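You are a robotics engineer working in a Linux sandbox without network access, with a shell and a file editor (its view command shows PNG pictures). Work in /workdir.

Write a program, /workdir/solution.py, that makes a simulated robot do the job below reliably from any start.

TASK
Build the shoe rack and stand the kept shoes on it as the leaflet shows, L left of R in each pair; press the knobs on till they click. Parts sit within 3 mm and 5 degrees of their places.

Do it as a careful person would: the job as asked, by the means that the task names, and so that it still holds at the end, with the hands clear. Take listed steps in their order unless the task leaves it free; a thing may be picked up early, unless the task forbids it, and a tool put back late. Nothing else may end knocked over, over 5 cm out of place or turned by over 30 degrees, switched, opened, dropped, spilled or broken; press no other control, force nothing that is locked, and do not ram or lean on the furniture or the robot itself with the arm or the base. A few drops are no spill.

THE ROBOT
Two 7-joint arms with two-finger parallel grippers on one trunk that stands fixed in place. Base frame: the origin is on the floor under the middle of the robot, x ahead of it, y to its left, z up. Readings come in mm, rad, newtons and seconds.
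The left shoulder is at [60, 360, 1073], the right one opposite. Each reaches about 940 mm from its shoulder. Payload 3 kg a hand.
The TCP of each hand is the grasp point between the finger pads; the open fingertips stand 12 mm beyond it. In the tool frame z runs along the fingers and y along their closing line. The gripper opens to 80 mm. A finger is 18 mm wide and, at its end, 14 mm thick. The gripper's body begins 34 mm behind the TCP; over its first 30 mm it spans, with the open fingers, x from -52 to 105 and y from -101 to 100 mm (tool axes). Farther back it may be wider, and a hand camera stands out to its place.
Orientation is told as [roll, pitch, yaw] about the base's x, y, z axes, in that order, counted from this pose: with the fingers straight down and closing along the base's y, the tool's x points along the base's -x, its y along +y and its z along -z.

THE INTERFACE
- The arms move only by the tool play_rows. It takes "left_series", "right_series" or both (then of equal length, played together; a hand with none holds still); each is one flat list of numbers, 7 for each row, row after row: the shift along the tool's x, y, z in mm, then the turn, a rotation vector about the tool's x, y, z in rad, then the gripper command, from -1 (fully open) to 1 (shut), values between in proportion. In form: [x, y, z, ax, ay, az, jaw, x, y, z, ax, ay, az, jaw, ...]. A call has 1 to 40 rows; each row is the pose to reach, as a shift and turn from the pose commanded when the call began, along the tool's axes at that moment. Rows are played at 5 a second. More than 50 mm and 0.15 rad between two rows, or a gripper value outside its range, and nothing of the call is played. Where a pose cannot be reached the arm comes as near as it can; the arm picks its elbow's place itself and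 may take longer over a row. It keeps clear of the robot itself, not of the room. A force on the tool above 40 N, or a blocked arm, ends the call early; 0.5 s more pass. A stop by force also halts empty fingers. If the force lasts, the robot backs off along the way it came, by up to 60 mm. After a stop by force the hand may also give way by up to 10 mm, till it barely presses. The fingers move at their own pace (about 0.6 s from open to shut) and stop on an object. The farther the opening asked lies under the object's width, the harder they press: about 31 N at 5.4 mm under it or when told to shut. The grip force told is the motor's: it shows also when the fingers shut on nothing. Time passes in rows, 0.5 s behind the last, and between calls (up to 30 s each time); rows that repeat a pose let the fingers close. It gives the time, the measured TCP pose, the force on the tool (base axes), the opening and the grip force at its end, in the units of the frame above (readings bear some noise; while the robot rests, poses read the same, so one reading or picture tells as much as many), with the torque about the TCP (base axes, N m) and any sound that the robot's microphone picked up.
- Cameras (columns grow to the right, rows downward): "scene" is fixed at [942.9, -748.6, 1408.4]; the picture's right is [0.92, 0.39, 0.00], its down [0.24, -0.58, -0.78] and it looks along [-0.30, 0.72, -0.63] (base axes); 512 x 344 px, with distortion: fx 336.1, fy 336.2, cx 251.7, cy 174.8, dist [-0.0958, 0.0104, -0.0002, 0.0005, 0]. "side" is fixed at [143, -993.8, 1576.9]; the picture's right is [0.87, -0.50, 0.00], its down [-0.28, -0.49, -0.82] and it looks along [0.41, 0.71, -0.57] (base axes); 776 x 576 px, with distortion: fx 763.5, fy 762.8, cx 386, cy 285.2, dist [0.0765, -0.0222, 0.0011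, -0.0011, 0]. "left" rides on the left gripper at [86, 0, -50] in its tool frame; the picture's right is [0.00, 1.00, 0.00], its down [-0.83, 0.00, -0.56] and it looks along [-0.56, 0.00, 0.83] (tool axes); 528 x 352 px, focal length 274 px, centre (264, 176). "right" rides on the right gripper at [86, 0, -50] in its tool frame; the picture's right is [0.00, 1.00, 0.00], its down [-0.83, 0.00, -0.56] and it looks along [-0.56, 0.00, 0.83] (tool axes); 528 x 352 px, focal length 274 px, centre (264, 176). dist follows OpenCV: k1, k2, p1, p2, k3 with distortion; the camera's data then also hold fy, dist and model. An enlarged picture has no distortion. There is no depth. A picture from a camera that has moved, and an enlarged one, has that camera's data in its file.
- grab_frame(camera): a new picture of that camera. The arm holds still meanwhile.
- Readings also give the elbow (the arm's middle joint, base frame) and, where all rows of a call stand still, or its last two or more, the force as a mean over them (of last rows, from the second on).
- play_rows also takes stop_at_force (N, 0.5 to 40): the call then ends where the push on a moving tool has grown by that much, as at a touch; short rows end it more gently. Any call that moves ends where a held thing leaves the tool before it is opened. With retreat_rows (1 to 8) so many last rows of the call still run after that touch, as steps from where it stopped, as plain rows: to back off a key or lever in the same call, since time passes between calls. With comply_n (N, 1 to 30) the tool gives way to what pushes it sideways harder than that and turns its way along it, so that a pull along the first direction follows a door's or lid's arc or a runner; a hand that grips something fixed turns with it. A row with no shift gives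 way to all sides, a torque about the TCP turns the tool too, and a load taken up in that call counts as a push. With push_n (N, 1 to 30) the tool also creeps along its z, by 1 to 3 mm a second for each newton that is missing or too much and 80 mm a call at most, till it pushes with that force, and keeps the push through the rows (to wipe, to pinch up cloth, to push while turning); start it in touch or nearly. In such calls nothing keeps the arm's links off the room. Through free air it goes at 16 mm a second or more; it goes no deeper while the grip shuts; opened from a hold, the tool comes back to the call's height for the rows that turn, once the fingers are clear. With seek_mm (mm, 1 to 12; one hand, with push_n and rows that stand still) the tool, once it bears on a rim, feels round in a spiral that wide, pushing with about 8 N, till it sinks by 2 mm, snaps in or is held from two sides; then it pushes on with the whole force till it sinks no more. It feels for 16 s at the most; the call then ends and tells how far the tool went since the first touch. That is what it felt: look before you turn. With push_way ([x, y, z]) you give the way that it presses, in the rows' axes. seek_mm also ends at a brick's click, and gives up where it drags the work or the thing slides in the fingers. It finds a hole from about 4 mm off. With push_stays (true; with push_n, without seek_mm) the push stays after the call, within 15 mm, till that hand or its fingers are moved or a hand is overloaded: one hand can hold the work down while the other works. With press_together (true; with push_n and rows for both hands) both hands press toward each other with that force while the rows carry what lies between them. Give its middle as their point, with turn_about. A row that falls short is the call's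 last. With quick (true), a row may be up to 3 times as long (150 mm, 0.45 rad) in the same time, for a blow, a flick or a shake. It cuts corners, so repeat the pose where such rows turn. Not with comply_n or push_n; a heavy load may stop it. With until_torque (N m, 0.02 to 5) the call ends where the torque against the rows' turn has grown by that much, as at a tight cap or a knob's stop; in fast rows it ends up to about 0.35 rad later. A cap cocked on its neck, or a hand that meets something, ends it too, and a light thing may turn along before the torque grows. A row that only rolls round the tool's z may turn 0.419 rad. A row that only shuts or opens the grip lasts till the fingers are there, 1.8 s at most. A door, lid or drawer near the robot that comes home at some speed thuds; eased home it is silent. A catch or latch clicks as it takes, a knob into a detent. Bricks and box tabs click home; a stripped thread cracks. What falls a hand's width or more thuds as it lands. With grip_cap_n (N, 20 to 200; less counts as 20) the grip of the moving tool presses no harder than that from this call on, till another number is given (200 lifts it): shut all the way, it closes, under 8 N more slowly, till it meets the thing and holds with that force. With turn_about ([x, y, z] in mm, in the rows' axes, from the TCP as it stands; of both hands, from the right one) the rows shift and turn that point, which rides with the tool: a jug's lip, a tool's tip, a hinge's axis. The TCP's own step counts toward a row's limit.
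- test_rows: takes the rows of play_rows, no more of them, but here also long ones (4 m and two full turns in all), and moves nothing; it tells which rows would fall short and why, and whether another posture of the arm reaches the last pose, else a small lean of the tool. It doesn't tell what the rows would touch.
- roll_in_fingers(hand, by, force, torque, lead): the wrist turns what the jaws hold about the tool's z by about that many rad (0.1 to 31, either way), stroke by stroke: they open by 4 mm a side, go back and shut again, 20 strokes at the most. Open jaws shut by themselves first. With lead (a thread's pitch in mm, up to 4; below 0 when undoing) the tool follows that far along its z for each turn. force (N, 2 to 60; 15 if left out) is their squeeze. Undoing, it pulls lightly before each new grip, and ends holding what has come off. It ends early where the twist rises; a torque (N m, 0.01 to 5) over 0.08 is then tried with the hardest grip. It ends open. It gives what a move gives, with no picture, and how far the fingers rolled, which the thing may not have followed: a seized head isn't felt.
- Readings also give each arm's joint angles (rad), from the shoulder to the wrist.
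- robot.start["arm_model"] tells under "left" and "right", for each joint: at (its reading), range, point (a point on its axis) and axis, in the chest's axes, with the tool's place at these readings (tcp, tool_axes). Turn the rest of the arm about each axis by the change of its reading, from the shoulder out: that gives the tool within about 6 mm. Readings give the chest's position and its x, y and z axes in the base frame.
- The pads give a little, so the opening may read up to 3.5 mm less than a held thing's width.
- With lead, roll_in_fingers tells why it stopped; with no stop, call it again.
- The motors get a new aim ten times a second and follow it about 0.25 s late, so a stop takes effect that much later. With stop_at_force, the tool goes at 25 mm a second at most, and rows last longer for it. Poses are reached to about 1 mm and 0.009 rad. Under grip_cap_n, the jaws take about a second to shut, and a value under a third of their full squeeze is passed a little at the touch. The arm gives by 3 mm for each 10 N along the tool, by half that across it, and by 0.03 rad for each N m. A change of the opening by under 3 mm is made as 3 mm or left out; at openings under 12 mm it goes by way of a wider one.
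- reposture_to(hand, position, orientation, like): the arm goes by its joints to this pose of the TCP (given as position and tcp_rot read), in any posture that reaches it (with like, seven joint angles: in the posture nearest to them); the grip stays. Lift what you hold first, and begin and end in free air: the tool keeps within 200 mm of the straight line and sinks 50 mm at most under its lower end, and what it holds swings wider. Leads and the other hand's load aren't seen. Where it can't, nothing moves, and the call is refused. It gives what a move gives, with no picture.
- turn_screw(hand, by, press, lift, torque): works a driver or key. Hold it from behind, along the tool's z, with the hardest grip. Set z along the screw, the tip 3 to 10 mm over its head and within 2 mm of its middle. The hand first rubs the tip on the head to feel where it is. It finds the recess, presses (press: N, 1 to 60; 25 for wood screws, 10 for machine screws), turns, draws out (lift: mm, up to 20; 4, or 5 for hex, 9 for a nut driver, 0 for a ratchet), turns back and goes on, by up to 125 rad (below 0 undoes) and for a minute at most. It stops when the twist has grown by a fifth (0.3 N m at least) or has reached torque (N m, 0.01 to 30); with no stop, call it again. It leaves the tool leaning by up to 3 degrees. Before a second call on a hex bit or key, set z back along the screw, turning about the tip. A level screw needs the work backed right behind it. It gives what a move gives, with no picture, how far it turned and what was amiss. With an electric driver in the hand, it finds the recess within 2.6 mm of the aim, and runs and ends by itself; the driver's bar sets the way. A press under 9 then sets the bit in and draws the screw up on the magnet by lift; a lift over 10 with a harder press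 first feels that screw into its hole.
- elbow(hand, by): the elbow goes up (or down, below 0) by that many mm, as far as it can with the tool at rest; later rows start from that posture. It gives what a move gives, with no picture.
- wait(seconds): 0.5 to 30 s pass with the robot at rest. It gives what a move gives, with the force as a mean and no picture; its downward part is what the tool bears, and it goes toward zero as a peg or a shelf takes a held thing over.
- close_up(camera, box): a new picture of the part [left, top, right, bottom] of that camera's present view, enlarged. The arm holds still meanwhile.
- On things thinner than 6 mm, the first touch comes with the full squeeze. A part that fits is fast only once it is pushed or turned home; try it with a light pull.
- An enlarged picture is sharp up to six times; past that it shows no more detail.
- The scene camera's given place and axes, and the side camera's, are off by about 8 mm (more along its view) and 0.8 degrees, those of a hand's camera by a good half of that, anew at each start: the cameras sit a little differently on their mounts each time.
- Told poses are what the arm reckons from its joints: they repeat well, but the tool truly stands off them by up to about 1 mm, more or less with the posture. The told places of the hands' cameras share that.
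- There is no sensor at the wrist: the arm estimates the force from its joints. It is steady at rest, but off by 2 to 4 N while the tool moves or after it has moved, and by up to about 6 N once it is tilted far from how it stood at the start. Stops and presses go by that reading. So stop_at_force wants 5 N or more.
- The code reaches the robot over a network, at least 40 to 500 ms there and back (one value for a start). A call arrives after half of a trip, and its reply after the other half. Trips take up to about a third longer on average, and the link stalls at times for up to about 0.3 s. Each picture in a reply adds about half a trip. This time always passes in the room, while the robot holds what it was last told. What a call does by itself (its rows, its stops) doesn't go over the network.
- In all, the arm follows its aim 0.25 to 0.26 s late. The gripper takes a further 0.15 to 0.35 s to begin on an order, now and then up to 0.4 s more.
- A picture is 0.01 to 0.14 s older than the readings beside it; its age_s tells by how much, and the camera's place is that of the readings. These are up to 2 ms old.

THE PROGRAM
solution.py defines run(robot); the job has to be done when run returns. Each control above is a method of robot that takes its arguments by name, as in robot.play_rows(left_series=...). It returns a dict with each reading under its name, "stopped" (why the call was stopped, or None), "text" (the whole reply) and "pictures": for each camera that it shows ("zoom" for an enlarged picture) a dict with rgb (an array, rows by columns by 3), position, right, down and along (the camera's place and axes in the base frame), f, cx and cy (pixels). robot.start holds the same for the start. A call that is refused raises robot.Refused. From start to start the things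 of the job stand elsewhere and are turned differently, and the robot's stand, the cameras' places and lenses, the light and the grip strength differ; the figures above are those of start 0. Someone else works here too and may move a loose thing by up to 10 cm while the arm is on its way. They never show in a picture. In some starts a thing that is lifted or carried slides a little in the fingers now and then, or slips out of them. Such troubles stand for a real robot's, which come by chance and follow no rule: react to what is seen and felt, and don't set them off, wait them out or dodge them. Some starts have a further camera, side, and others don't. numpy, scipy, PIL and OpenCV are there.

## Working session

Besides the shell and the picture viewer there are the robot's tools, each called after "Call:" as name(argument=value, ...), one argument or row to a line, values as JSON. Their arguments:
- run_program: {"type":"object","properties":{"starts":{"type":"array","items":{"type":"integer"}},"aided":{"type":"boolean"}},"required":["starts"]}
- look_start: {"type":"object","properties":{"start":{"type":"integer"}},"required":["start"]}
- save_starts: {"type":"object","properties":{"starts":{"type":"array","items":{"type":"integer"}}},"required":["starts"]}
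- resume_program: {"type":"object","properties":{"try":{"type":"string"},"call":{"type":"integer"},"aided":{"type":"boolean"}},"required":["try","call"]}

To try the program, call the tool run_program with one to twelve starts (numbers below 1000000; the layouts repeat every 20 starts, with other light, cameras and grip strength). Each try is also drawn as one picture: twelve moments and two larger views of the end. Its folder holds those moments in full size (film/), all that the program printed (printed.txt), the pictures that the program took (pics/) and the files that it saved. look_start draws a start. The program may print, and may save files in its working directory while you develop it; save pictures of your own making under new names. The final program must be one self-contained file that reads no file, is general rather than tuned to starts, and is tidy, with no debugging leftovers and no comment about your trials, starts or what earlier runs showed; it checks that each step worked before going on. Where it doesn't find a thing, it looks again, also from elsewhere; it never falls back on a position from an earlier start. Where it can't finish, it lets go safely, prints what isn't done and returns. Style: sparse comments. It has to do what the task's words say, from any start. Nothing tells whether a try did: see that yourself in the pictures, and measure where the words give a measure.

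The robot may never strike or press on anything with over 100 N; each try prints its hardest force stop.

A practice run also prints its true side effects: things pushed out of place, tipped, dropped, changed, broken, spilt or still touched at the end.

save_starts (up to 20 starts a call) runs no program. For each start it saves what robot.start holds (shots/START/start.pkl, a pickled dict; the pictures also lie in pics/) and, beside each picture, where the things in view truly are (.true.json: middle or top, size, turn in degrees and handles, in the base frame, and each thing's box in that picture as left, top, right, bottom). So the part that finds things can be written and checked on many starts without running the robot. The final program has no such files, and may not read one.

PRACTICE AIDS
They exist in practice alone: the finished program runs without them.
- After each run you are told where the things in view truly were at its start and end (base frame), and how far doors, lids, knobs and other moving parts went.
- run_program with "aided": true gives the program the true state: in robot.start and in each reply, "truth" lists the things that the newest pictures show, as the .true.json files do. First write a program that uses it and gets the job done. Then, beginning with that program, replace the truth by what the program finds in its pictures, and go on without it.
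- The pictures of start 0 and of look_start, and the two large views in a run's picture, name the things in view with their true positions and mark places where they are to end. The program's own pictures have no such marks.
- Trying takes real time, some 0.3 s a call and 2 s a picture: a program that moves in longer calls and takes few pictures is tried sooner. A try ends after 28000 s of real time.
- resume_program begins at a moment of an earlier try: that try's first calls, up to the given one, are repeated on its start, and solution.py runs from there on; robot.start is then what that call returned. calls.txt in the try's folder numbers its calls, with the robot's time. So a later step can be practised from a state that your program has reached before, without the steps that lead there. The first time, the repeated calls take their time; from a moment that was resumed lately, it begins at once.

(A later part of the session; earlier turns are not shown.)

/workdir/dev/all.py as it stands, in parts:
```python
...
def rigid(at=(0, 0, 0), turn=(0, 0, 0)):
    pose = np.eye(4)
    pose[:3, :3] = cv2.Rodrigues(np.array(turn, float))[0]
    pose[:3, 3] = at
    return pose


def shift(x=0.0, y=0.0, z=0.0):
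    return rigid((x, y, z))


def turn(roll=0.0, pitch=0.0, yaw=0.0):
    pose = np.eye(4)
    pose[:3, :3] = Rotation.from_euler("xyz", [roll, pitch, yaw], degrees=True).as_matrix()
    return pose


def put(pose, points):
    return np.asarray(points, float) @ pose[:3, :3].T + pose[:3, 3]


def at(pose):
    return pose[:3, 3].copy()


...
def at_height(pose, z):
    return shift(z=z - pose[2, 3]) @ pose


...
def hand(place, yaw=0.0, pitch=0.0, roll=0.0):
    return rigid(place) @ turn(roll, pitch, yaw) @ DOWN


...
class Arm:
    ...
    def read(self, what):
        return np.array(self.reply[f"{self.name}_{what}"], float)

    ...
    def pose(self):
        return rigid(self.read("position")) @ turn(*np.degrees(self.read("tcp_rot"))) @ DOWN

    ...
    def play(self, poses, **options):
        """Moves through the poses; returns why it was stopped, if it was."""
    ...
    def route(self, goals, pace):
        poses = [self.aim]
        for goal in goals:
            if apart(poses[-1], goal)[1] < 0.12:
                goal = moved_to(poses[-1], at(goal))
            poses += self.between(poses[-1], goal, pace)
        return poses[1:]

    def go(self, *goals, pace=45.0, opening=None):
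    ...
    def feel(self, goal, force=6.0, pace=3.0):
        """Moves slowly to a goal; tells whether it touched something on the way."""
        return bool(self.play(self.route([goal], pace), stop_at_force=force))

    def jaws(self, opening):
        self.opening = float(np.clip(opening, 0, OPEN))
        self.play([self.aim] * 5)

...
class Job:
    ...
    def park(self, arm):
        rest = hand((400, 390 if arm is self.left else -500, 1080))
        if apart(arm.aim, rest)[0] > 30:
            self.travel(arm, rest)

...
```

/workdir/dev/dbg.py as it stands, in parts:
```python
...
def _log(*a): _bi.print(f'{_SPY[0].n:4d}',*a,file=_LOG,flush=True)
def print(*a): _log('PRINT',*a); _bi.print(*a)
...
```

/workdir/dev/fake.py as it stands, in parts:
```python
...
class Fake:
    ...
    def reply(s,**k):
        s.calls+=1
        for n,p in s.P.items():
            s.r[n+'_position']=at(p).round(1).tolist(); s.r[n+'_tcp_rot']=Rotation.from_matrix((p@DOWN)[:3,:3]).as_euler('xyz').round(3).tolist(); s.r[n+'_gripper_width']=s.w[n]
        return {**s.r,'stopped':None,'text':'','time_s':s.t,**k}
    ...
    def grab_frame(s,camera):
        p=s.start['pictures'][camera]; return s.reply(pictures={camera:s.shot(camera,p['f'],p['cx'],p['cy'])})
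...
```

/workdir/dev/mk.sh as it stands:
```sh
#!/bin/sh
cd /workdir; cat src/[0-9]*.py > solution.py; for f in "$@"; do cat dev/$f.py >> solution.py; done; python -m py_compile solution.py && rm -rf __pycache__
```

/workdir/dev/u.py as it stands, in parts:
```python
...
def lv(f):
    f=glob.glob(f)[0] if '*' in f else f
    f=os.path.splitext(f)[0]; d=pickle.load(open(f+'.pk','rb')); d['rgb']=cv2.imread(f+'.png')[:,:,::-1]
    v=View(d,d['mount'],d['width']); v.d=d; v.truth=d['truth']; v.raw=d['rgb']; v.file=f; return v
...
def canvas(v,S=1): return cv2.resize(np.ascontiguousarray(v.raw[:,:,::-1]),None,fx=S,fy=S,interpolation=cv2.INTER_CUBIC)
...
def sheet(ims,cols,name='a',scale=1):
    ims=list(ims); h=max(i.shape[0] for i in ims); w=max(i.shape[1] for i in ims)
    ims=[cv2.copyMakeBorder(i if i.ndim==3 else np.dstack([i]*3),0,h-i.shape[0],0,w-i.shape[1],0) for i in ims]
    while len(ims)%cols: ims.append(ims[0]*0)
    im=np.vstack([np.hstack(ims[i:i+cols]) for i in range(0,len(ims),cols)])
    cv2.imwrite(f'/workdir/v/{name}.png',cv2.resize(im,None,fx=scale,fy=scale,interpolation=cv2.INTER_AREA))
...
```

Call:
run_program(
  starts=[14,18,6,1,33],
  aided=true,
)

```text
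start 14: the program ran to its end; ended at 110 s after 63 calls; force stops 0; side effects: none; picture: runs/015_start14/film.png
truly, at the start (base frame, mm): shoe rack base middle [604.0, 9.0, 757.0], turned -92.0 degrees; slatted rack shelf middle [554.0, 446.0, 751.0], turned 3.0 degrees; rack post middle [464.0, 237.0, 823.0], turned -93.0 degrees; rack post middle [539.0, 234.0, 823.0], turned -93.0 degrees; rack post middle [614.0, 230.0, 823.0], turned -93.0 degrees; rack post middle [689.0, 227.0, 823.0], turned -93.0 degrees; toddler boot middle [636.0, -401.0, 784.0], turned -84.0 degrees; toddler boot middle [468.0, -240.0, 784.0], turned -91.0 degrees; toddler strap shoe middle [471.0, -324.0, 767.0], turned -85.0 degrees; toddler strap shoe middle [630.0, -234.0, 767.0], turned -90.0 degrees; toddler trainer middle [474.0, -407.0, 774.0], turned -92.0 degrees; toddler trainer middle [633.0, -317.0, 774.0], turned -86.0 degrees; rack knob middle [444.0, 60.0, 756.0], turned 82.0 degrees; rack knob middle [436.0, 7.0, 756.0], turned 82.0 degrees; rack knob middle [429.0, -47.0, 756.0], turned 82.0 degrees; rack knob middle [422.0, -100.0, 756.0], turned 82.0 degrees
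truly, at the end (base frame, mm): shoe rack base middle [604.0, 9.0, 757.0], turned -92.0 degrees; slatted rack shelf middle [554.0, 446.0, 751.0], turned 3.0 degrees; rack post middle [464.0, 237.0, 823.0], turned -93.0 degrees; rack post middle [539.0, 234.0, 823.0], turned -93.0 degrees; rack post middle [614.0, 230.0, 823.0], turned -93.0 degrees; rack post middle [689.0, 227.0, 823.0], turned -93.0 degrees; toddler boot middle [636.0, -401.0, 784.0], turned -84.0 degrees; toddler boot middle [468.0, -240.0, 784.0], turned -91.0 degrees; toddler strap shoe middle [471.0, -324.0, 767.0], turned -85.0 degrees; toddler strap shoe middle [630.0, -234.0, 767.0], turned -90.0 degrees; toddler trainer middle [474.0, -407.0, 774.0], turned -92.0 degrees; toddler trainer middle [633.0, -317.0, 774.0], turned -86.0 degrees; rack knob middle [444.0, 60.0, 756.0], turned 82.0 degrees; rack knob middle [436.0, 7.0, 756.0], turned 82.0 degrees; rack knob middle [429.0, -47.0, 756.0], turned 82.0 degrees; rack knob middle [422.0, -100.0, 756.0], turned 82.0 degrees

start 18: the program crashed; ended at 86 s after 49 calls; force stops 2, the hardest at 54 N; side effects: rack post2 is still touched; picture: runs/015_start18/film.png
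truly, at the start (base frame, mm): shoe rack base middle [556.0, 103.0, 757.0], turned -89.0 degrees; slatted rack shelf middle [575.0, 485.0, 751.0], turned -86.0 degrees; rack post middle [415.0, 328.0, 823.0], turned -90.0 degrees; rack post middle [490.0, 328.0, 823.0], turned -90.0 degrees; rack post middle [565.0, 328.0, 823.0], turned -90.0 degrees; rack post middle [640.0, 328.0, 823.0], turned -90.0 degrees; toddler boot middle [577.0, -294.0, 784.0], turned -87.0 degrees; toddler boot middle [417.0, -125.0, 784.0], turned -94.0 degrees; toddler strap shoe middle [416.0, -209.0, 767.0], turned -88.0 degrees; toddler strap shoe middle [579.0, -127.0, 767.0], turned -93.0 degrees; toddler trainer middle [415.0, -292.0, 774.0], turned -95.0 degrees; toddler trainer middle [578.0, -210.0, 774.0], turned -89.0 degrees; rack knob middle [408.0, 194.0, 756.0], turned 86.0 degrees; rack knob middle [405.0, 140.0, 756.0], turned 86.0 degrees; rack knob middle [401.0, 86.0, 756.0], turned 86.0 degrees; rack knob middle [398.0, 33.0, 756.0], turned 86.0 degrees
truly, at the end (base frame, mm): shoe rack base middle [556.0, 103.0, 757.0], turned -89.0 degrees; slatted rack shelf middle [575.0, 485.0, 751.0], turned -86.0 degrees; rack post middle [439.0, 329.0, 823.0], turned -90.0 degrees; rack post middle [514.0, 330.0, 823.0], turned -90.0 degrees; rack post middle [603.0, 332.0, 823.0], turned -90.0 degrees; rack post middle [664.0, 331.0, 823.0], turned -90.0 degrees; toddler boot middle [577.0, -294.0, 784.0], turned -87.0 degrees; toddler boot middle [417.0, -125.0, 784.0], turned -94.0 degrees; toddler strap shoe middle [416.0, -209.0, 767.0], turned -88.0 degrees; toddler strap shoe middle [579.0, -127.0, 767.0], turned -93.0 degrees; toddler trainer middle [415.0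, -292.0, 774.0], turned -95.0 degrees; toddler trainer middle [578.0, -210.0, 774.0], turned -89.0 degrees; rack knob middle [408.0, 194.0, 756.0], turned 86.0 degrees; rack knob middle [405.0, 140.0, 756.0], turned 86.0 degrees; rack knob middle [401.0, 86.0, 756.0], turned 86.0 degrees; rack knob middle [398.0, 33.0, 756.0], turned 86.0 degrees
manded pose is now the measured one
Traceback (most recent call last):
  File "solution.py", line 1252, in _run
    try: J.take(S,J.way)
         ~~~~~~^^^^^^^^^
  File "solution.py", line 1013, in take
    self.hover(arm, rigid([0, 0, clear + up] - back * level(grasp @ DOWN)[:3, 0]) @ grasp)
    ~~~~~~~~~~^^^^^^^^^^^^^^^^^^^^^^^^^^^^^^^^^^^^^^^^^^^^^^^^^^^^^^^^^^^^^^^^^^^^^^^^^^^^
  File "solution.py", line 870, in hover
    self.travel(arm, pose, OPEN)
    ~~~~~~~~~~~^^^^^^^^^^^^^^^^^
  File "solution.py", line 863, in travel
    arm.go(*way, goal, pace=30 if arm is self.holder else 45, opening=opening)
    ~~~~~~^^^^^^^^^^^^^^^^^^^^^^^^^^^^^^^^^^^^^^^^^^^^^^^^^^^^^^^^^^^^^^^^^^^^
  File "solution.py", line 372, in go
    raise Trouble(stopped or f"the {self.name} arm fell short")
<run_path>.Trouble: stopped in row 9 (left hand): the force on the tool passed its limit at 44 N (the readings are from after the stop); the commanded pose is now the measured one

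During handling of the above exception, another exception occurred:

Traceback (most recent call last):
  File "solution.py", line 1234, in run
    try: _run(_Spy(robot))
         ~~~~^^^^^^^^^^^^^
  File "solution.py", line 1254, in _run
    print(t); el(a,'trouble'); r=robot.elbow(hand='left',by=200); a.reply=r; _log(r['text'][:300]); el(a,'up'); J.take(S,J.way)
                                                                                                                ~~~~~~^^^^^^^^^
  File "solution.py", line 1013, in take
    self.hover(arm, rigid([0, 0, clear + up] - back * level(grasp @ DOWN)[:3, 0]) @ grasp)
    ~~~~~~~~~~^^^^^^^^^^^^^^^^^^^^^^^^^^^^^^^^^^^^^^^^^^^^^^^^^^^^^^^^^^^^^^^^^^^^^^^^^^^^
  File "solution.py", line 870, in hover
    self.travel(arm, pose, OPEN)
    ~~~~~~~~~~~^^^^^^^^^^^^^^^^^
  File "solution.py", line 863, in travel
    arm.go(*way, goal, pace=30 if arm is self.holder else 45, opening=opening)
    ~~~~~~^^^^^^^^^^^^^^^^^^^^^^^^^^^^^^^^^^^^^^^^^^^^^^^^^^^^^^^^^^^^^^^^^^^^
  File "solution.py", line 372, in go
    raise Trouble(stopped or f"the {self.name} arm fell short")
<run_path>.Trouble: stopped in row 10 (left hand): the force on the tool passed its limit at 54 N (the readings are from after the stop); the commanded pose is now the measured one

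start 6: the program crashed; ended at 94 s after 49 calls; force stops 2, the hardest at 43 N; side effects: rack post1 is still touched; picture: runs/015_start6/film.png
truly, at the start (base frame, mm): shoe rack base middle [586.0, 100.0, 757.0], turned -91.0 degrees; slatted rack shelf middle [521.0, 493.0, 751.0], turned -100.0 degrees; rack post middle [417.0, 333.0, 823.0], turned -94.0 degrees; rack post middle [492.0, 329.0, 823.0], turned -94.0 degrees; rack post middle [567.0, 324.0, 823.0], turned -94.0 degrees; rack post middle [642.0, 320.0, 823.0], turned -94.0 degrees; toddler boot middle [587.0, -299.0, 784.0], turned -88.0 degrees; toddler boot middle [430.0, -127.0, 784.0], turned -95.0 degrees; toddler strap shoe middle [427.0, -211.0, 767.0], turned -89.0 degrees; toddler strap shoe middle [592.0, -132.0, 767.0], turned -94.0 degrees; toddler trainer middle [425.0, -294.0, 774.0], turned -96.0 degrees; toddler trainer middle [589.0, -215.0, 774.0], turned -90.0 degrees; rack knob middle [430.0, 200.0, 756.0], turned 81.0 degrees; rack knob middle [422.0, 146.0, 756.0], turned 81.0 degrees; rack knob middle [414.0, 93.0, 756.0], turned 81.0 degrees; rack knob middle [405.0, 40.0, 756.0], turned 81.0 degrees
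truly, at the end (base frame, mm): shoe rack base middle [586.0, 100.0, 757.0], turned -91.0 degrees; slatted rack shelf middle [521.0, 493.0, 751.0], turned -100.0 degrees; rack post middle [418.0, 333.0, 823.0], turned -93.0 degrees; rack post middle [507.0, 328.0, 824.0], turned -93.0 degrees; rack post middle [568.0, 324.0, 823.0], turned -94.0 degrees; rack post middle [643.0, 320.0, 823.0], turned -94.0 degrees; toddler boot middle [587.0, -299.0, 784.0], turned -88.0 degrees; toddler boot middle [430.0, -127.0, 784.0], turned -95.0 degrees; toddler strap shoe middle [427.0, -211.0, 767.0], turned -89.0 degrees; toddler strap shoe middle [592.0, -132.0, 767.0], turned -94.0 degrees; toddler trainer middle [425.0, -294.0, 774.0], turned -96.0 degrees; toddler trainer middle [589.0, -215.0, 774.0], turned -90.0 degrees; rack knob middle [430.0, 200.0, 756.0], turned 81.0 degrees; rack knob middle [422.0, 146.0, 756.0], turned 81.0 degrees; rack knob middle [414.0, 93.0, 756.0], turned 81.0 degrees; rack knob middle [405.0, 40.0, 756.0], turned 81.0 degrees
manded pose is now the measured one
Traceback (most recent call last):
  File "solution.py", line 1252, in _run
    try: J.take(S,J.way)
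         ~~~~~~^^^^^^^^^
  File "solution.py", line 1013, in take
    self.hover(arm, rigid([0, 0, clear + up] - back * level(grasp @ DOWN)[:3, 0]) @ grasp)
    ~~~~~~~~~~^^^^^^^^^^^^^^^^^^^^^^^^^^^^^^^^^^^^^^^^^^^^^^^^^^^^^^^^^^^^^^^^^^^^^^^^^^^^
  File "solution.py", line 870, in hover
    self.travel(arm, pose, OPEN)
    ~~~~~~~~~~~^^^^^^^^^^^^^^^^^
  File "solution.py", line 863, in travel
    arm.go(*way, goal, pace=30 if arm is self.holder else 45, opening=opening)
    ~~~~~~^^^^^^^^^^^^^^^^^^^^^^^^^^^^^^^^^^^^^^^^^^^^^^^^^^^^^^^^^^^^^^^^^^^^
  File "solution.py", line 372, in go
    raise Trouble(stopped or f"the {self.name} arm fell short")
<run_path>.Trouble: stopped in row 9 (left hand): the force on the tool passed its limit at 40 N (the readings are from after the stop); the commanded pose is now the measured one

During handling of the above exception, another exception occurred:

Traceback (most recent call last):
  File "solution.py", line 1234, in run
    try: _run(_Spy(robot))
         ~~~~^^^^^^^^^^^^^
  File "solution.py", line 1254, in _run
    print(t); el(a,'trouble'); r=robot.elbow(hand='left',by=200); a.reply=r; _log(r['text'][:300]); el(a,'up'); J.take(S,J.way)
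                                                                                                                ~~~~~~^^^^^^^^^
  File "solution.py", line 1013, in take
    self.hover(arm, rigid([0, 0, clear + up] - back * level(grasp @ DOWN)[:3, 0]) @ grasp)
    ~~~~~~~~~~^^^^^^^^^^^^^^^^^^^^^^^^^^^^^^^^^^^^^^^^^^^^^^^^^^^^^^^^^^^^^^^^^^^^^^^^^^^^
  File "solution.py", line 870, in hover
    self.travel(arm, pose, OPEN)
    ~~~~~~~~~~~^^^^^^^^^^^^^^^^^
  File "solution.py", line 863, in travel
    arm.go(*way, goal, pace=30 if arm is self.holder else 45, opening=opening)
    ~~~~~~^^^^^^^^^^^^^^^^^^^^^^^^^^^^^^^^^^^^^^^^^^^^^^^^^^^^^^^^^^^^^^^^^^^^
  File "solution.py", line 372, in go
    raise Trouble(stopped or f"the {self.name} arm fell short")
<run_path>.Trouble: stopped in row 11 (left hand): the force on the tool passed its limit at 43 N (the readings are from after the stop); the commanded pose is now the measured one

start 1: the program ran to its end; ended at 103 s after 64 calls; force stops 0; side effects: none; picture: runs/015_start1/film.png
truly, at the start (base frame, mm): shoe rack base middle [656.0, 51.0, 757.0], turned -90.0 degrees; slatted rack shelf middle [629.0, 494.0, 751.0], turned 124.0 degrees; rack post middle [487.0, 262.0, 823.0], turned -89.0 degrees; rack post middle [562.0, 263.0, 823.0], turned -89.0 degrees; rack post middle [637.0, 265.0, 823.0], turned -89.0 degrees; rack post middle [712.0, 266.0, 823.0], turned -89.0 degrees; toddler boot middle [685.0, -346.0, 784.0], turned -86.0 degrees; toddler boot middle [523.0, -179.0, 784.0], turned -93.0 degrees; toddler strap shoe middle [523.0, -263.0, 767.0], turned -87.0 degrees; toddler strap shoe middle [685.0, -179.0, 767.0], turned -92.0 degrees; toddler trainer middle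 [523.0, -346.0, 774.0], turned -94.0 degrees; toddler trainer middle [685.0, -262.0, 774.0], turned -88.0 degrees; rack knob middle [499.0, 97.0, 756.0], turned 81.0 degrees; rack knob middle [491.0, 43.0, 756.0], turned 81.0 degrees; rack knob middle [483.0, -10.0, 756.0], turned 81.0 degrees; rack knob middle [475.0, -63.0, 756.0], turned 81.0 degrees
truly, at the end (base frame, mm): shoe rack base middle [656.0, 51.0, 757.0], turned -90.0 degrees; slatted rack shelf middle [629.0, 493.0, 751.0], turned 124.0 degrees; rack post middle [487.0, 262.0, 823.0], turned -89.0 degrees; rack post middle [562.0, 263.0, 823.0], turned -89.0 degrees; rack post middle [637.0, 265.0, 823.0], turned -89.0 degrees; rack post middle [712.0, 266.0, 823.0], turned -89.0 degrees; toddler boot middle [685.0, -346.0, 784.0], turned -86.0 degrees; toddler boot middle [523.0, -179.0, 784.0], turned -93.0 degrees; toddler strap shoe middle [523.0, -263.0, 767.0], turned -87.0 degrees; toddler strap shoe middle [685.0, -179.0, 767.0], turned -92.0 degrees; toddler trainer middle [523.0, -346.0, 774.0], turned -94.0 degrees; toddler trainer middle [685.0, -262.0, 774.0], turned -88.0 degrees; rack knob middle [499.0, 97.0, 756.0], turned 81.0 degrees; rack knob middle [491.0, 43.0, 756.0], turned 81.0 degrees; rack knob middle [483.0, -10.0, 756.0], turned 81.0 degrees; rack knob middle [475.0, -63.0, 756.0], turned 81.0 degrees

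start 33: the program crashed; ended at 111 s after 65 calls; force stops 0; side effects: none; picture: runs/015_start33/film.png
truly, at the start (base frame, mm): shoe rack base middle [703.0, 109.0, 757.0], turned -94.0 degrees; slatted rack shelf middle [699.0, 513.0, 751.0], turned -86.0 degrees; rack post middle [559.0, 325.0, 823.0], turned -92.0 degrees; rack post middle [634.0, 323.0, 823.0], turned -92.0 degrees; rack post middle [709.0, 320.0, 823.0], turned -92.0 degrees; rack post middle [784.0, 318.0, 823.0], turned -92.0 degrees; toddler boot middle [727.0, -303.0, 784.0], turned -85.0 degrees; toddler boot middle [563.0, -139.0, 784.0], turned -92.0 degrees; toddler strap shoe middle [564.0, -223.0, 767.0], turned -86.0 degrees; toddler strap shoe middle [725.0, -136.0, 767.0], turned -91.0 degrees; toddler trainer middle [565.0, -306.0, 774.0], turned -93.0 degrees; toddler trainer middle [726.0, -219.0, 774.0], turned -87.0 degrees; rack knob middle [523.0, 181.0, 756.0], turned 87.0 degrees; rack knob middle [520.0, 127.0, 756.0], turned 87.0 degrees; rack knob middle [518.0, 73.0, 756.0], turned 87.0 degrees; rack knob middle [515.0, 19.0, 756.0], turned 87.0 degrees
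truly, at the end (base frame, mm): shoe rack base middle [703.0, 109.0, 757.0], turned -94.0 degrees; slatted rack shelf middle [701.0, 512.0, 751.0], turned -86.0 degrees; rack post middle [559.0, 325.0, 823.0], turned -92.0 degrees; rack post middle [634.0, 323.0, 823.0], turned -92.0 degrees; rack post middle [709.0, 320.0, 823.0], turned -92.0 degrees; rack post middle [784.0, 318.0, 823.0], turned -92.0 degrees; toddler boot middle [727.0, -303.0, 784.0], turned -85.0 degrees; toddler boot middle [563.0, -139.0, 784.0], turned -92.0 degrees; toddler strap shoe middle [564.0, -223.0, 767.0], turned -86.0 degrees; toddler strap shoe middle [725.0, -136.0, 767.0], turned -91.0 degrees; toddler trainer middle [565.0, -306.0, 774.0], turned -93.0 degrees; toddler trainer middle [726.0, -219.0, 774.0], turned -87.0 degrees; rack knob middle [523.0, 181.0, 756.0], turned 87.0 degrees; rack knob middle [520.0, 127.0, 756.0], turned 87.0 degrees; rack knob middle [518.0, 73.0, 756.0], turned 87.0 degrees; rack knob middle [515.0, 19.0, 756.0], turned 87.0 degrees
stopped in row 6 (left hand): the held thing left the tool; the commanded pose is now the measured one
Traceback (most recent call last):
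  File "solution.py", line 1252, in _run
    try: J.take(S,J.way)
         ~~~~~~^^^^^^^^^
  File "solution.py", line 1035, in take
    arm.go(shift(z=30) @ arm.aim, pace=8)
    ~~~~~~^^^^^^^^^^^^^^^^^^^^^^^^^^^^^^^
  File "solution.py", line 372, in go
    raise Trouble(stopped or f"the {self.name} arm fell short")
<run_path>.Trouble: stopped in row 6 (left hand): the held thing left the tool; the commanded pose is now the measured one

During handling of the above exception, another exception occurred:

Traceback (most recent call last):
  File "solution.py", line 1234, in run
    try: _run(_Spy(robot))
         ~~~~^^^^^^^^^^^^^
  File "solution.py", line 1254, in _run
    print(t); el(a,'trouble'); r=robot.elbow(hand='left',by=200); a.reply=r; _log(r['text'][:300]); el(a,'up'); J.take(S,J.way)
                                                                                                                ~~~~~~^^^^^^^^^
  File "solution.py", line 1035, in take
    arm.go(shift(z=30) @ arm.aim, pace=8)
    ~~~~~~^^^^^^^^^^^^^^^^^^^^^^^^^^^^^^^
  File "solution.py", line 372, in go
    raise Trouble(stopped or f"the {self.name} arm fell short")
<run_path>.Trouble: stopped in row 6 (left hand): the held thing left the tool; the commanded pose is now the measured one
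```

```bash
cd /workdir; dev/lg 015_start33 40 70 "take-|elbow" | tail -9; dev/lg 015_start14 30 70 "left|^ *[0-9]* [\[(]" | cut -c1-150; tail -12 runs/015_start1/log.txt | cut -c1-400
```

```text
 52 take-jaws left [705.1, 433.5, 761.4] [0. 0. 4.] F [0.4, 0.9, 1.8] w 9.8 41.4 t92
 53 fit6 take-held shelf [27] s0.98 [-0. -0.1 0.1] [0. 0.2 -0.2] err [-0.7 -0.9] z -1.7 yaw 0.5 tilt 0.2/0
 54 take-go left [704.8, 432.6, 792.5] [0. 0. 4.] F [0.0, 0.1, -0.5] w 0.0 31.9 stopped in row 6 (left hand): the held thing left the tool; the commanded pose is now the 
 54 trouble left [704.8 432.6 792.5] 4 elbow [328.1 362.1 1259.] [0.04, 0.712, -0.161, 1.803, 0.169, 0.639, -0.143]
 55 up left [704.8 432.7 792.4] 4 elbow [328.9 361.9 1259.] [0.04, 0.712, -0.161, 1.803, 0.169, 0.641, -0.143]
 62 take-feel left [705.3, 432.9, 761.5] [-0. 0. 4.] F [-1.0, 0.3, 1.1] w 26.4 0.1 t108
 63 take-jaws left [705.3, 432.9, 761.4] [-0. 0. 4.] F [-0.6, 0.3, 1.4] w 9.8 41.1 t110
 64 fit9 take-held shelf [30] s0.98 [0. -0.2 -0.1] [-0. 0.2 -0.3] err [-1.6 -0.5] z -1.9 yaw 0.4 tilt 0.2/0
 65 take-go left [706.0, 432.7, 790.9] [0. -0. 4.] F [-0.8, 0.0, -0.5] w 0.0 29.5 stopped in row 6 (left hand): the held thing left the tool; the commanded pose is now th
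 31 left [603.4 9.2 930.2] -2 elbow [253. 269. 1319.8] [0.342, 0.463, 0.253, 1.822, -0.143, 0.873, 0.625]
 33 left [603.8 29.4 1020.4] -92 elbow [229.1 299.9 1346.] [0.134, 0.342, 0.459, 1.784, -0.169, 1.056, -0.955]
 35 left [603. 9.4 980.2] -47 elbow [241. 282. 1333.] [0.26, 0.403, 0.349, 1.785, -0.159, 0.979, -0.152]
 37 left [602.8 9.5 979.7] 43 elbow [228.9 263.8 1335.1] [0.463, 0.384, 0.122, 1.791, -0.052, 0.967, 1.354]
 42 left [463.1 379.4 1099.8] 0 elbow [28.1 379.9 1397.] [0.157, -0.36, -0.183, 2.337, -0.065, 1.335, 0.009]
 49 take-feel left [475.4, 441.3, 762.1] [-0. 0. -87.] F [1.4, -1.9, 0.6] w 25.6 0.0 t89
 50 take-jaws left [475.2, 441.3, 762.1] [-0. 0. -87.] F [0.8, -2.7, 0.9] w 9.8 39.8 t91
 52 left [474.4 441. 791.8] -87 elbow [233.1 334.9 1349.] [0.34, 0.321, -0.433, 2.608, 0.504, 0.278, -2.07]
 54 up left [474.9 441.7 791.7] -87 elbow [225.9 382. 1353.9] [-0.091, 0.283, -0.084, 2.627, 0.099, 0.239, -1.778]
 54 (np.float64(0.6367743088823583), np.float64(0.12504286181818516))
 57 [1.6, -1.9, -3.9] [0.35, 0.44, -0.05] 9.8 40.3
 60 feel left [475.1, 442.1, 762.5] [0. 0. -87.] F [2.2, -1.2, -1.3] w 9.8 40.1 TOUCH t104
 61 left [474.9, 441.6, 762.3] [0. 0. -86.] F [-0.7, -1.2, 5.5] w 9.8 40.0 t106
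 62 [474.8 441.6 762.4]
 63 [474.5 441.4 789.3]
left_torque: [-0.1, 0.12, 0.09]
left_gripper_width: 9.9
left_finger_force: 37.4
left_joint angles: [-0.014, 0.707, -0.096, 1.915, 0.113, 0.529, 0.412]
left_elbow: [327.0, 371.2, 1260.0]
right_position: [400.2, -500.3, 1080.6]
right_tcp_rot: [0.002, -0.002, -0.002]
right_wrist_force: [-1.7, -3.0, 0.1]
right_mean force: [-1.73, -3.0, 0.1]
right_
  63 [673.4 428.9 761.9]
  64 [673.5 429.3 788.7]
```

```bash
cd /workdir/dev; python - <<'E'
from u import *
ims=[]
for r in('1','14','33'):
  for f in sorted(glob.glob(f'../runs/015_start{r}/v*.png'))[-4:]:
    v=lv(f)
    for t in v.truth:
        if 'shelf' in t['name']: print(r,f[-22:],at(v.tool),v.width,t['centre'],t['yaw'],t['tilt'],t['foot_top_z'])
    if r!='33' and len(ims)%4<4: ims.append(canvas(v))
sheet([ims[i] for i in(0,2,4,6)],2)
E
grep take-jaws ../runs/015_start1/log.txt
```

```text
1 _take-measure_held.png [674.84 428.98 762.02] 9.9 [629.0, 493.0, 751.0] 124.0 0 [740.0, 762.0]
1 s/015_start1/v028_.png [673.85 428.91 791.91] 9.9 [628.0, 493.0, 781.0] 124.0 0 [769.0, 792.0]
1 s/015_start1/v029_.png [673.97 428.59 891.43] 9.9 [628.0, 493.0, 880.0] 124.0 0 [869.0, 892.0]
1 s/015_start1/v030_.png [674.35 429.11 776.81] 9.9 [629.0, 493.0, 766.0] 124.0 0 [754.0, 777.0]
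14 _take-measure_held.png [475.29 442.11 762.17] 9.8 [554.0, 446.0, 751.0] 3.0 0 [740.0, 762.0]
14 /015_start14/v027_.png [474.75 441.38 791.43] 9.8 [553.0, 446.0, 780.0] 3.0 1 [768.0, 792.0]
14 /015_start14/v028_.png [474.91 441.88 892.43] 9.8 [554.0, 446.0, 880.0] 3.0 1 [868.0, 892.0]
14 /015_start14/v029_.png [474.82 442.18 776.72] 9.7 [553.0, 446.0, 765.0] 3.0 1 [753.0, 777.0]
33 _take-measure_held.png [703.72 433.47 761.19] 9.8 [699.0, 513.0, 751.0] -86.0 0 [740.0, 762.0]
33 _start33/v028_take.png [633.17 427.66 859.47] 79.7 [701.0, 513.0, 751.0] -86.0 0 [740.0, 762.0]
33 _start33/v029_take.png [704.59 432.76 789.47] 79.7 [701.0, 513.0, 751.0] -86.0 0 [740.0, 762.0]
33 _take-measure_held.png [704.31 432.76 760.92] 9.8 [701.0, 512.0, 751.0] -86.0 0 [740.0, 762.0]
  51 take-jaws left [674.1, 428.9, 762.2] [ 0.  0. 34.] F [-1.2, 0.2, 4.3] w 9.9 37.5   t85
```

View /workdir/v/a.png

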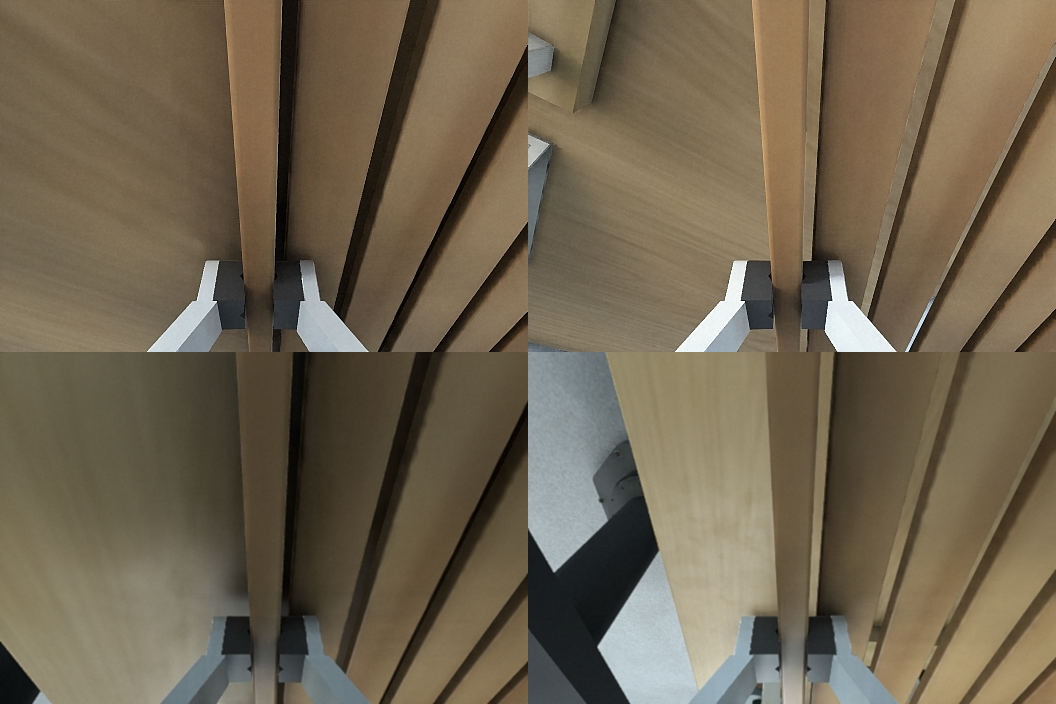

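```bash
cd /workdir && cat > dev/x15.py <<'E'

def _run(robot):
    J=Job(robot); a=J.left; J.park(J.right); a.go(hand((520,400,1100),0,10))
    def T(): return [t for t in robot.grab_frame(camera='left')['truth'] if 'shelf' in t['name']][0]
    for k in range(6):
        t=T(); P=rigid([*t['centre'][:2],762])@turn(yaw=t['yaw'])
        g=min((P@turn(yaw=s)@hand((-79,0,1 if k%2 else 0),-90) for s in(0,180)),key=lambda g:g[0,3]+g[1,3])
        try:
            a.go(shift(z=180)@g,shift(z=25)@g,opening=26); a.feel(g,8,5); a.jaws(0); o=[]
            c0=put(inv(a.pose),T()['centre'])
            for p,pace in((shift(z=6)@g,2),(shift(z=30)@g,8),(shift(z=120)@g,25),(shift(z=20)@g,25)):
                s=a.play(a.route([p,p],pace)); t=T(); o.append(f"{put(inv(a.pose),t['centre'])-c0} {t['tilt']} w{a.width} {(s or '')[:17]} {a.reply.get('heard') or ''}|")
                if s: break
            _log('R',k,float(a.read('finger_force')),*o)
            if not s: a.feel(shift(z=-1)@g)
            a.jaws(26); a.go(shift(z=180)@g)
        except Trouble as e: _log('R',e); return
E
dev/mk.sh dbg x15
```

```text
(no output)
```

Call:
run_program(
  starts=[33,53,1,34],
  aided=true,
)

```text
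start 33: the program ran to its end; ended at 139 s after 98 calls; force stops 0; side effects: none; picture: runs/016_start33/film.png
truly, at the start (base frame, mm): shoe rack base middle [703.0, 109.0, 757.0], turned -94.0 degrees; slatted rack shelf middle [699.0, 513.0, 751.0], turned -86.0 degrees; rack post middle [559.0, 325.0, 823.0], turned -92.0 degrees; rack post middle [634.0, 323.0, 823.0], turned -92.0 degrees; rack post middle [709.0, 320.0, 823.0], turned -92.0 degrees; rack post middle [784.0, 318.0, 823.0], turned -92.0 degrees; toddler boot middle [727.0, -303.0, 784.0], turned -85.0 degrees; toddler boot middle [563.0, -139.0, 784.0], turned -92.0 degrees; toddler strap shoe middle [564.0, -223.0, 767.0], turned -86.0 degrees; toddler strap shoe middle [725.0, -136.0, 767.0], turned -91.0 degrees; toddler trainer middle [565.0, -306.0, 774.0], turned -93.0 degrees; toddler trainer middle [726.0, -219.0, 774.0], turned -87.0 degrees; rack knob middle [523.0, 181.0, 756.0], turned 87.0 degrees; rack knob middle [520.0, 127.0, 756.0], turned 87.0 degrees; rack knob middle [518.0, 73.0, 756.0], turned 87.0 degrees; rack knob middle [515.0, 19.0, 756.0], turned 87.0 degrees
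truly, at the end (base frame, mm): shoe rack base middle [703.0, 109.0, 757.0], turned -94.0 degrees; slatted rack shelf middle [749.0, 474.0, 751.0], turned -87.0 degrees; rack post middle [559.0, 325.0, 823.0], turned -92.0 degrees; rack post middle [634.0, 323.0, 823.0], turned -92.0 degrees; rack post middle [709.0, 320.0, 823.0], turned -92.0 degrees; rack post middle [785.0, 317.0, 823.0], turned -89.0 degrees; toddler boot middle [727.0, -303.0, 784.0], turned -85.0 degrees; toddler boot middle [563.0, -139.0, 784.0], turned -92.0 degrees; toddler strap shoe middle [564.0, -223.0, 767.0], turned -86.0 degrees; toddler strap shoe middle [725.0, -136.0, 767.0], turned -91.0 degrees; toddler trainer middle [565.0, -306.0, 774.0], turned -93.0 degrees; toddler trainer middle [726.0, -219.0, 774.0], turned -87.0 degrees; rack knob middle [523.0, 181.0, 756.0], turned 87.0 degrees; rack knob middle [520.0, 127.0, 756.0], turned 87.0 degrees; rack knob middle [518.0, 73.0, 756.0], turned 87.0 degrees; rack knob middle [515.0, 19.0, 756.0], turned 87.0 degrees

start 53: the program ran to its end; ended at 164 s after 98 calls; force stops 0; side effects: none; picture: runs/016_start53/film.png
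truly, at the start (base frame, mm): shoe rack base middle [703.0, 109.0, 757.0], turned -94.0 degrees; slatted rack shelf middle [699.0, 513.0, 751.0], turned -86.0 degrees; rack post middle [559.0, 325.0, 823.0], turned -92.0 degrees; rack post middle [634.0, 323.0, 823.0], turned -92.0 degrees; rack post middle [709.0, 320.0, 823.0], turned -92.0 degrees; rack post middle [784.0, 318.0, 823.0], turned -92.0 degrees; toddler boot middle [727.0, -303.0, 784.0], turned -85.0 degrees; toddler boot middle [563.0, -139.0, 784.0], turned -92.0 degrees; toddler strap shoe middle [564.0, -223.0, 767.0], turned -86.0 degrees; toddler strap shoe middle [725.0, -136.0, 767.0], turned -91.0 degrees; toddler trainer middle [565.0, -306.0, 774.0], turned -93.0 degrees; toddler trainer middle [726.0, -219.0, 774.0], turned -87.0 degrees; rack knob middle [523.0, 181.0, 756.0], turned 87.0 degrees; rack knob middle [520.0, 127.0, 756.0], turned 87.0 degrees; rack knob middle [518.0, 73.0, 756.0], turned 87.0 degrees; rack knob middle [515.0, 19.0, 756.0], turned 87.0 degrees
truly, at the end (base frame, mm): shoe rack base middle [703.0, 109.0, 757.0], turned -94.0 degrees; slatted rack shelf middle [702.0, 505.0, 751.0], turned -86.0 degrees; rack post middle [559.0, 325.0, 823.0], turned -92.0 degrees; rack post middle [634.0, 323.0, 823.0], turned -92.0 degrees; rack post middle [709.0, 320.0, 823.0], turned -91.0 degrees; rack post middle [784.0, 318.0, 823.0], turned -92.0 degrees; toddler boot middle [727.0, -303.0, 784.0], turned -85.0 degrees; toddler boot middle [563.0, -139.0, 784.0], turned -92.0 degrees; toddler strap shoe middle [564.0, -223.0, 767.0], turned -86.0 degrees; toddler strap shoe middle [725.0, -136.0, 767.0], turned -91.0 degrees; toddler trainer middle [565.0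, -306.0, 774.0], turned -93.0 degrees; toddler trainer middle [726.0, -219.0, 774.0], turned -87.0 degrees; rack knob middle [523.0, 181.0, 756.0], turned 87.0 degrees; rack knob middle [520.0, 127.0, 756.0], turned 87.0 degrees; rack knob middle [518.0, 73.0, 756.0], turned 87.0 degrees; rack knob middle [515.0, 19.0, 756.0], turned 87.0 degrees

start 1: the program ran to its end; ended at 133 s after 98 calls; force stops 0; side effects: none; picture: runs/016_start1/film.png
truly, at the start (base frame, mm): shoe rack base middle [656.0, 51.0, 757.0], turned -90.0 degrees; slatted rack shelf middle [629.0, 494.0, 751.0], turned 124.0 degrees; rack post middle [487.0, 262.0, 823.0], turned -89.0 degrees; rack post middle [562.0, 263.0, 823.0], turned -89.0 degrees; rack post middle [637.0, 265.0, 823.0], turned -89.0 degrees; rack post middle [712.0, 266.0, 823.0], turned -89.0 degrees; toddler boot middle [685.0, -346.0, 784.0], turned -86.0 degrees; toddler boot middle [523.0, -179.0, 784.0], turned -93.0 degrees; toddler strap shoe middle [523.0, -263.0, 767.0], turned -87.0 degrees; toddler strap shoe middle [685.0, -179.0, 767.0], turned -92.0 degrees; toddler trainer middle [523.0, -346.0, 774.0], turned -94.0 degrees; toddler trainer middle [685.0, -262.0, 774.0], turned -88.0 degrees; rack knob middle [499.0, 97.0, 756.0], turned 81.0 degrees; rack knob middle [491.0, 43.0, 756.0], turned 81.0 degrees; rack knob middle [483.0, -10.0, 756.0], turned 81.0 degrees; rack knob middle [475.0, -63.0, 756.0], turned 81.0 degrees
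truly, at the end (base frame, mm): shoe rack base middle [656.0, 51.0, 757.0], turned -90.0 degrees; slatted rack shelf middle [632.0, 491.0, 751.0], turned 124.0 degrees; rack post middle [487.0, 262.0, 823.0], turned -89.0 degrees; rack post middle [562.0, 263.0, 823.0], turned -89.0 degrees; rack post middle [637.0, 265.0, 823.0], turned -89.0 degrees; rack post middle [712.0, 266.0, 823.0], turned -89.0 degrees; toddler boot middle [685.0, -346.0, 784.0], turned -86.0 degrees; toddler boot middle [523.0, -179.0, 784.0], turned -93.0 degrees; toddler strap shoe middle [523.0, -263.0, 767.0], turned -87.0 degrees; toddler strap shoe middle [685.0, -179.0, 767.0], turned -92.0 degrees; toddler trainer middle [523.0, -346.0, 774.0], turned -94.0 degrees; toddler trainer middle [685.0, -262.0, 774.0], turned -88.0 degrees; rack knob middle [499.0, 97.0, 756.0], turned 81.0 degrees; rack knob middle [491.0, 43.0, 756.0], turned 81.0 degrees; rack knob middle [483.0, -10.0, 756.0], turned 81.0 degrees; rack knob middle [475.0, -63.0, 756.0], turned 81.0 degrees

start 34: the program ran to its end; ended at 156 s after 92 calls; force stops 0; side effects: none; picture: runs/016_start34/film.png
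truly, at the start (base frame, mm): shoe rack base middle [604.0, 9.0, 757.0], turned -92.0 degrees; slatted rack shelf middle [554.0, 446.0, 751.0], turned 3.0 degrees; rack post middle [464.0, 237.0, 823.0], turned -93.0 degrees; rack post middle [539.0, 234.0, 823.0], turned -93.0 degrees; rack post middle [614.0, 230.0, 823.0], turned -93.0 degrees; rack post middle [689.0, 227.0, 823.0], turned -93.0 degrees; toddler boot middle [636.0, -401.0, 784.0], turned -84.0 degrees; toddler boot middle [468.0, -240.0, 784.0], turned -91.0 degrees; toddler strap shoe middle [471.0, -324.0, 767.0], turned -85.0 degrees; toddler strap shoe middle [630.0, -234.0, 767.0], turned -90.0 degrees; toddler trainer middle [474.0, -407.0, 774.0], turned -92.0 degrees; toddler trainer middle [633.0, -317.0, 774.0], turned -86.0 degrees; rack knob middle [444.0, 60.0, 756.0], turned 82.0 degrees; rack knob middle [436.0, 7.0, 756.0], turned 82.0 degrees; rack knob middle [429.0, -47.0, 756.0], turned 82.0 degrees; rack knob middle [422.0, -100.0, 756.0], turned 82.0 degrees
truly, at the end (base frame, mm): shoe rack base middle [604.0, 9.0, 757.0], turned -92.0 degrees; slatted rack shelf middle [554.0, 446.0, 751.0], turned 4.0 degrees; rack post middle [464.0, 237.0, 823.0], turned -93.0 degrees; rack post middle [539.0, 234.0, 823.0], turned -93.0 degrees; rack post middle [614.0, 230.0, 823.0], turned -93.0 degrees; rack post middle [689.0, 227.0, 823.0], turned -93.0 degrees; toddler boot middle [636.0, -401.0, 784.0], turned -84.0 degrees; toddler boot middle [468.0, -240.0, 784.0], turned -91.0 degrees; toddler strap shoe middle [471.0, -324.0, 767.0], turned -85.0 degrees; toddler strap shoe middle [630.0, -234.0, 767.0], turned -90.0 degrees; toddler trainer middle [474.0, -407.0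, 774.0], turned -92.0 degrees; toddler trainer middle [633.0, -317.0, 774.0], turned -86.0 degrees; rack knob middle [444.0, 60.0, 756.0], turned 82.0 degrees; rack knob middle [436.0, 7.0, 756.0], turned 82.0 degrees; rack knob middle [429.0, -47.0, 756.0], turned 82.0 degrees; rack knob middle [422.0, -100.0, 756.0], turned 82.0 degrees
```

```bash
cd /workdir; for s in 33 53 1 34; do echo $s; dev/lg 016_start$s 0 999 " R " | sed 's/\.[0-9]\?\([] ]\)/\1/g'; done
```

```text
33
 15 R 0 40 [-0 0 0] 1 w9 | [-0 -0 0] 1 w9 | [-0 -0 0] 0 w9 | [-0 -0 0] 0 w9 |
 31 R 1 41 [0 0 0] 1 w9 | [1 0 1] 0 w9 | [1 -0 0] 0 w9 | [0 0 0] 0 w9 |
 47 R 2 31 [-0 -0 6] 0 w0 | [-0 -0 29] 0 w0 | [0 0 119] 0 w0 | [-0 -0 19] 0 w0 |
 63 R 3 41 [-0 -0 1] 1 w9 | [-0 0 0] 0 w9 | [-0 -0 0] 0 w9 | [-0 0 1] 0 w9 |
 79 R 4 41 [0 0 -0] 1 w9 | [0 -0 0] 0 w9 | [-0 0 0] 0 w9 | [0 -0 0] 0 w9 |
 95 R 5 41 [0 0 0] 1 w9 | [-0 -0 0] 1 w9 | [-0 0 0] 1 w9 | [-0 0 0] 1 w9 |
53
 15 R 0 34 [-0 0 -0] 1 w9 | [-0 -0 1] 1 w9 | [-0 0 1] 1 w9 | [0 -0 1] 1 w9 |
 31 R 1 33 [-0 0 0] 1 w9 | [0 -0 1] 1 w9 | [0 0 0] 1 w9 | [-0 -0 1] 1 w9 |
 47 R 2 34 [-0 -0 0] 1 w9 | [-0 -0 1] 1 w9 | [-0 -0 0] 1 w9 | [-0 -0 0] 1 w9 |
 63 R 3 33 [0 -1 1] 1 w9 | [0 -1 1] 1 w9 | [-0 -0 1] 1 w9 | [0 -0 0] 1 w9 |
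 79 R 4 33 [-0 0 0] 1 w9 | [-0 0 -0] 1 w9 | [-0 0 0] 0 w9 | [0 0 -0] 0 w9 |
 95 R 5 33 [-0 0 1] 1 w9 | [-0 -0 1] 1 w9 | [-0 0 1] 1 w9 | [-0 0 0] 1 w9 |
1
 15 R 0 37 [0 -0 -0] 1 w9 | [0 0 0] 1 w9 | [0 -0 1] 1 w9 | [1 -0 -0] 1 w9 |
 31 R 1 36 [0 0 0] 1 w9 | [0 0 1] 1 w9 | [0 0 0] 1 w9 | [0 0 1] 1 w9 |
 47 R 2 37 [0 0 0] 0 w9 | [0 0 0] 0 w9 | [0 -0 0] 1 w9 | [0 0 -0] 1 w9 |
 63 R 3 36 [-0 0 0] 1 w9 | [-1 0 0] 1 w9 | [-0 -0 1] 1 w9 | [-0 -0 0] 1 w9 |
 79 R 4 36 [0 0 0] 1 w9 | [0 0 -0] 0 w9 | [-0 0 0] 0 w9 | [1 -0 1] 0 w9 |
 95 R 5 36 [-0 0 0] 1 w9 | [0 -0 1] 1 w9 | [0 0 0] 1 w9 | [-0 -0 1] 1 w9 |
34
 11 R 0 26 [-0 0 0] 1 w9 | [0 0 25] 0 w0 stopped in row 4 |
 26 R 1 34 [0 0 1] 1 w9 | [-0 0 1] 1 w9 | [-0 0 1] 1 w9 | [-0 -0 1] 1 w9 |
 42 R 2 26 [0 0 0] 1 w9 | [-0 0 0] 0 w9 | [-0 -0 1] 1 w9 | [-0 -1 22] 0 w0 stopped in row 7 |
 57 R 3 33 [0 0 1] 1 w9 | [1 -0 1] 1 w9 | [0 0 1] 1 w9 | [0 0 1] 1 w9 |
 73 R 4 34 [-0 -0 0] 1 w9 | [0 -0 1] 1 w9 | [-0 -0 1] 1 w9 | [-0 0 1] 1 w9 |
 89 R 5 34 [0 -0 1] 1 w9 | [-0 0 1] 1 w9 | [0 0 1] 1 w9 | [-0 0 2] 1 w9 |
```

```bash
cd /workdir && cat > dev/x16.py <<'E'

def _run(robot):
    J=Job(robot); a=J.left; J.park(J.right); a.go(hand((520,300,1100),0,10))
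    def T(n,near): return min([t for t in robot.grab_frame(camera='left')['truth'] if n in t['name']],key=lambda t:norm(np.subtract(t['centre'],near)))
    for n,dz in [('knob',0)]*4+[('shelf',d) for d in(2.5,1,-.5)*5]+[('knob',0)]*4:
        if n=='knob' and a.pose[1,3]>250: a.go(hand((420,100,1050),0,10))
        if n=='shelf' and a.pose[1,3]<250: a.go(at_height(a.aim,1050),hand((520,400,1100),0,10))
        t=T(n,(400,200,750))
        if n=='shelf':
            P=rigid([*t['centre'][:2],762])@turn(yaw=t['yaw']); w=26
            g=min((P@turn(yaw=s)@hand((-79,0,dz),-90) for s in(0,180)),key=lambda g:g[0,3]+g[1,3])
        else: g=hand([*t['centre'][:2],764],-90); w=40
        try:
            a.go(shift(z=180)@g,shift(z=25)@g,opening=w); a.feel(g,8,5); a.jaws(0); o=[a.pose[2,3],a.width]
            c0=put(inv(a.pose),t['centre'])
            for p,pace in((shift(z=30)@g,8),(shift(z=190)@g,25),(shift(0,-80,190)@g@turn(yaw=30),30),(shift(z=190)@g,30),(shift(z=20)@g,25)):
                s=a.play(a.route([p,p],pace)); o.append(round(float(a.read('wrist_force')[2])))
                if s: break
            t=T(n,at(a.pose))
            _log('R',n,dz,*o,put(inv(a.pose),t['centre'])-c0,t['tilt'],(s or '')[:17],a.reply.get('heard') or '')
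            if not s: a.feel(shift(z=-1)@g)
            a.jaws(w); a.go(shift(z=180)@g)
        except Trouble as e: _log('R',e); return
E
dev/mk.sh dbg x16
```

```text
(no output)
```

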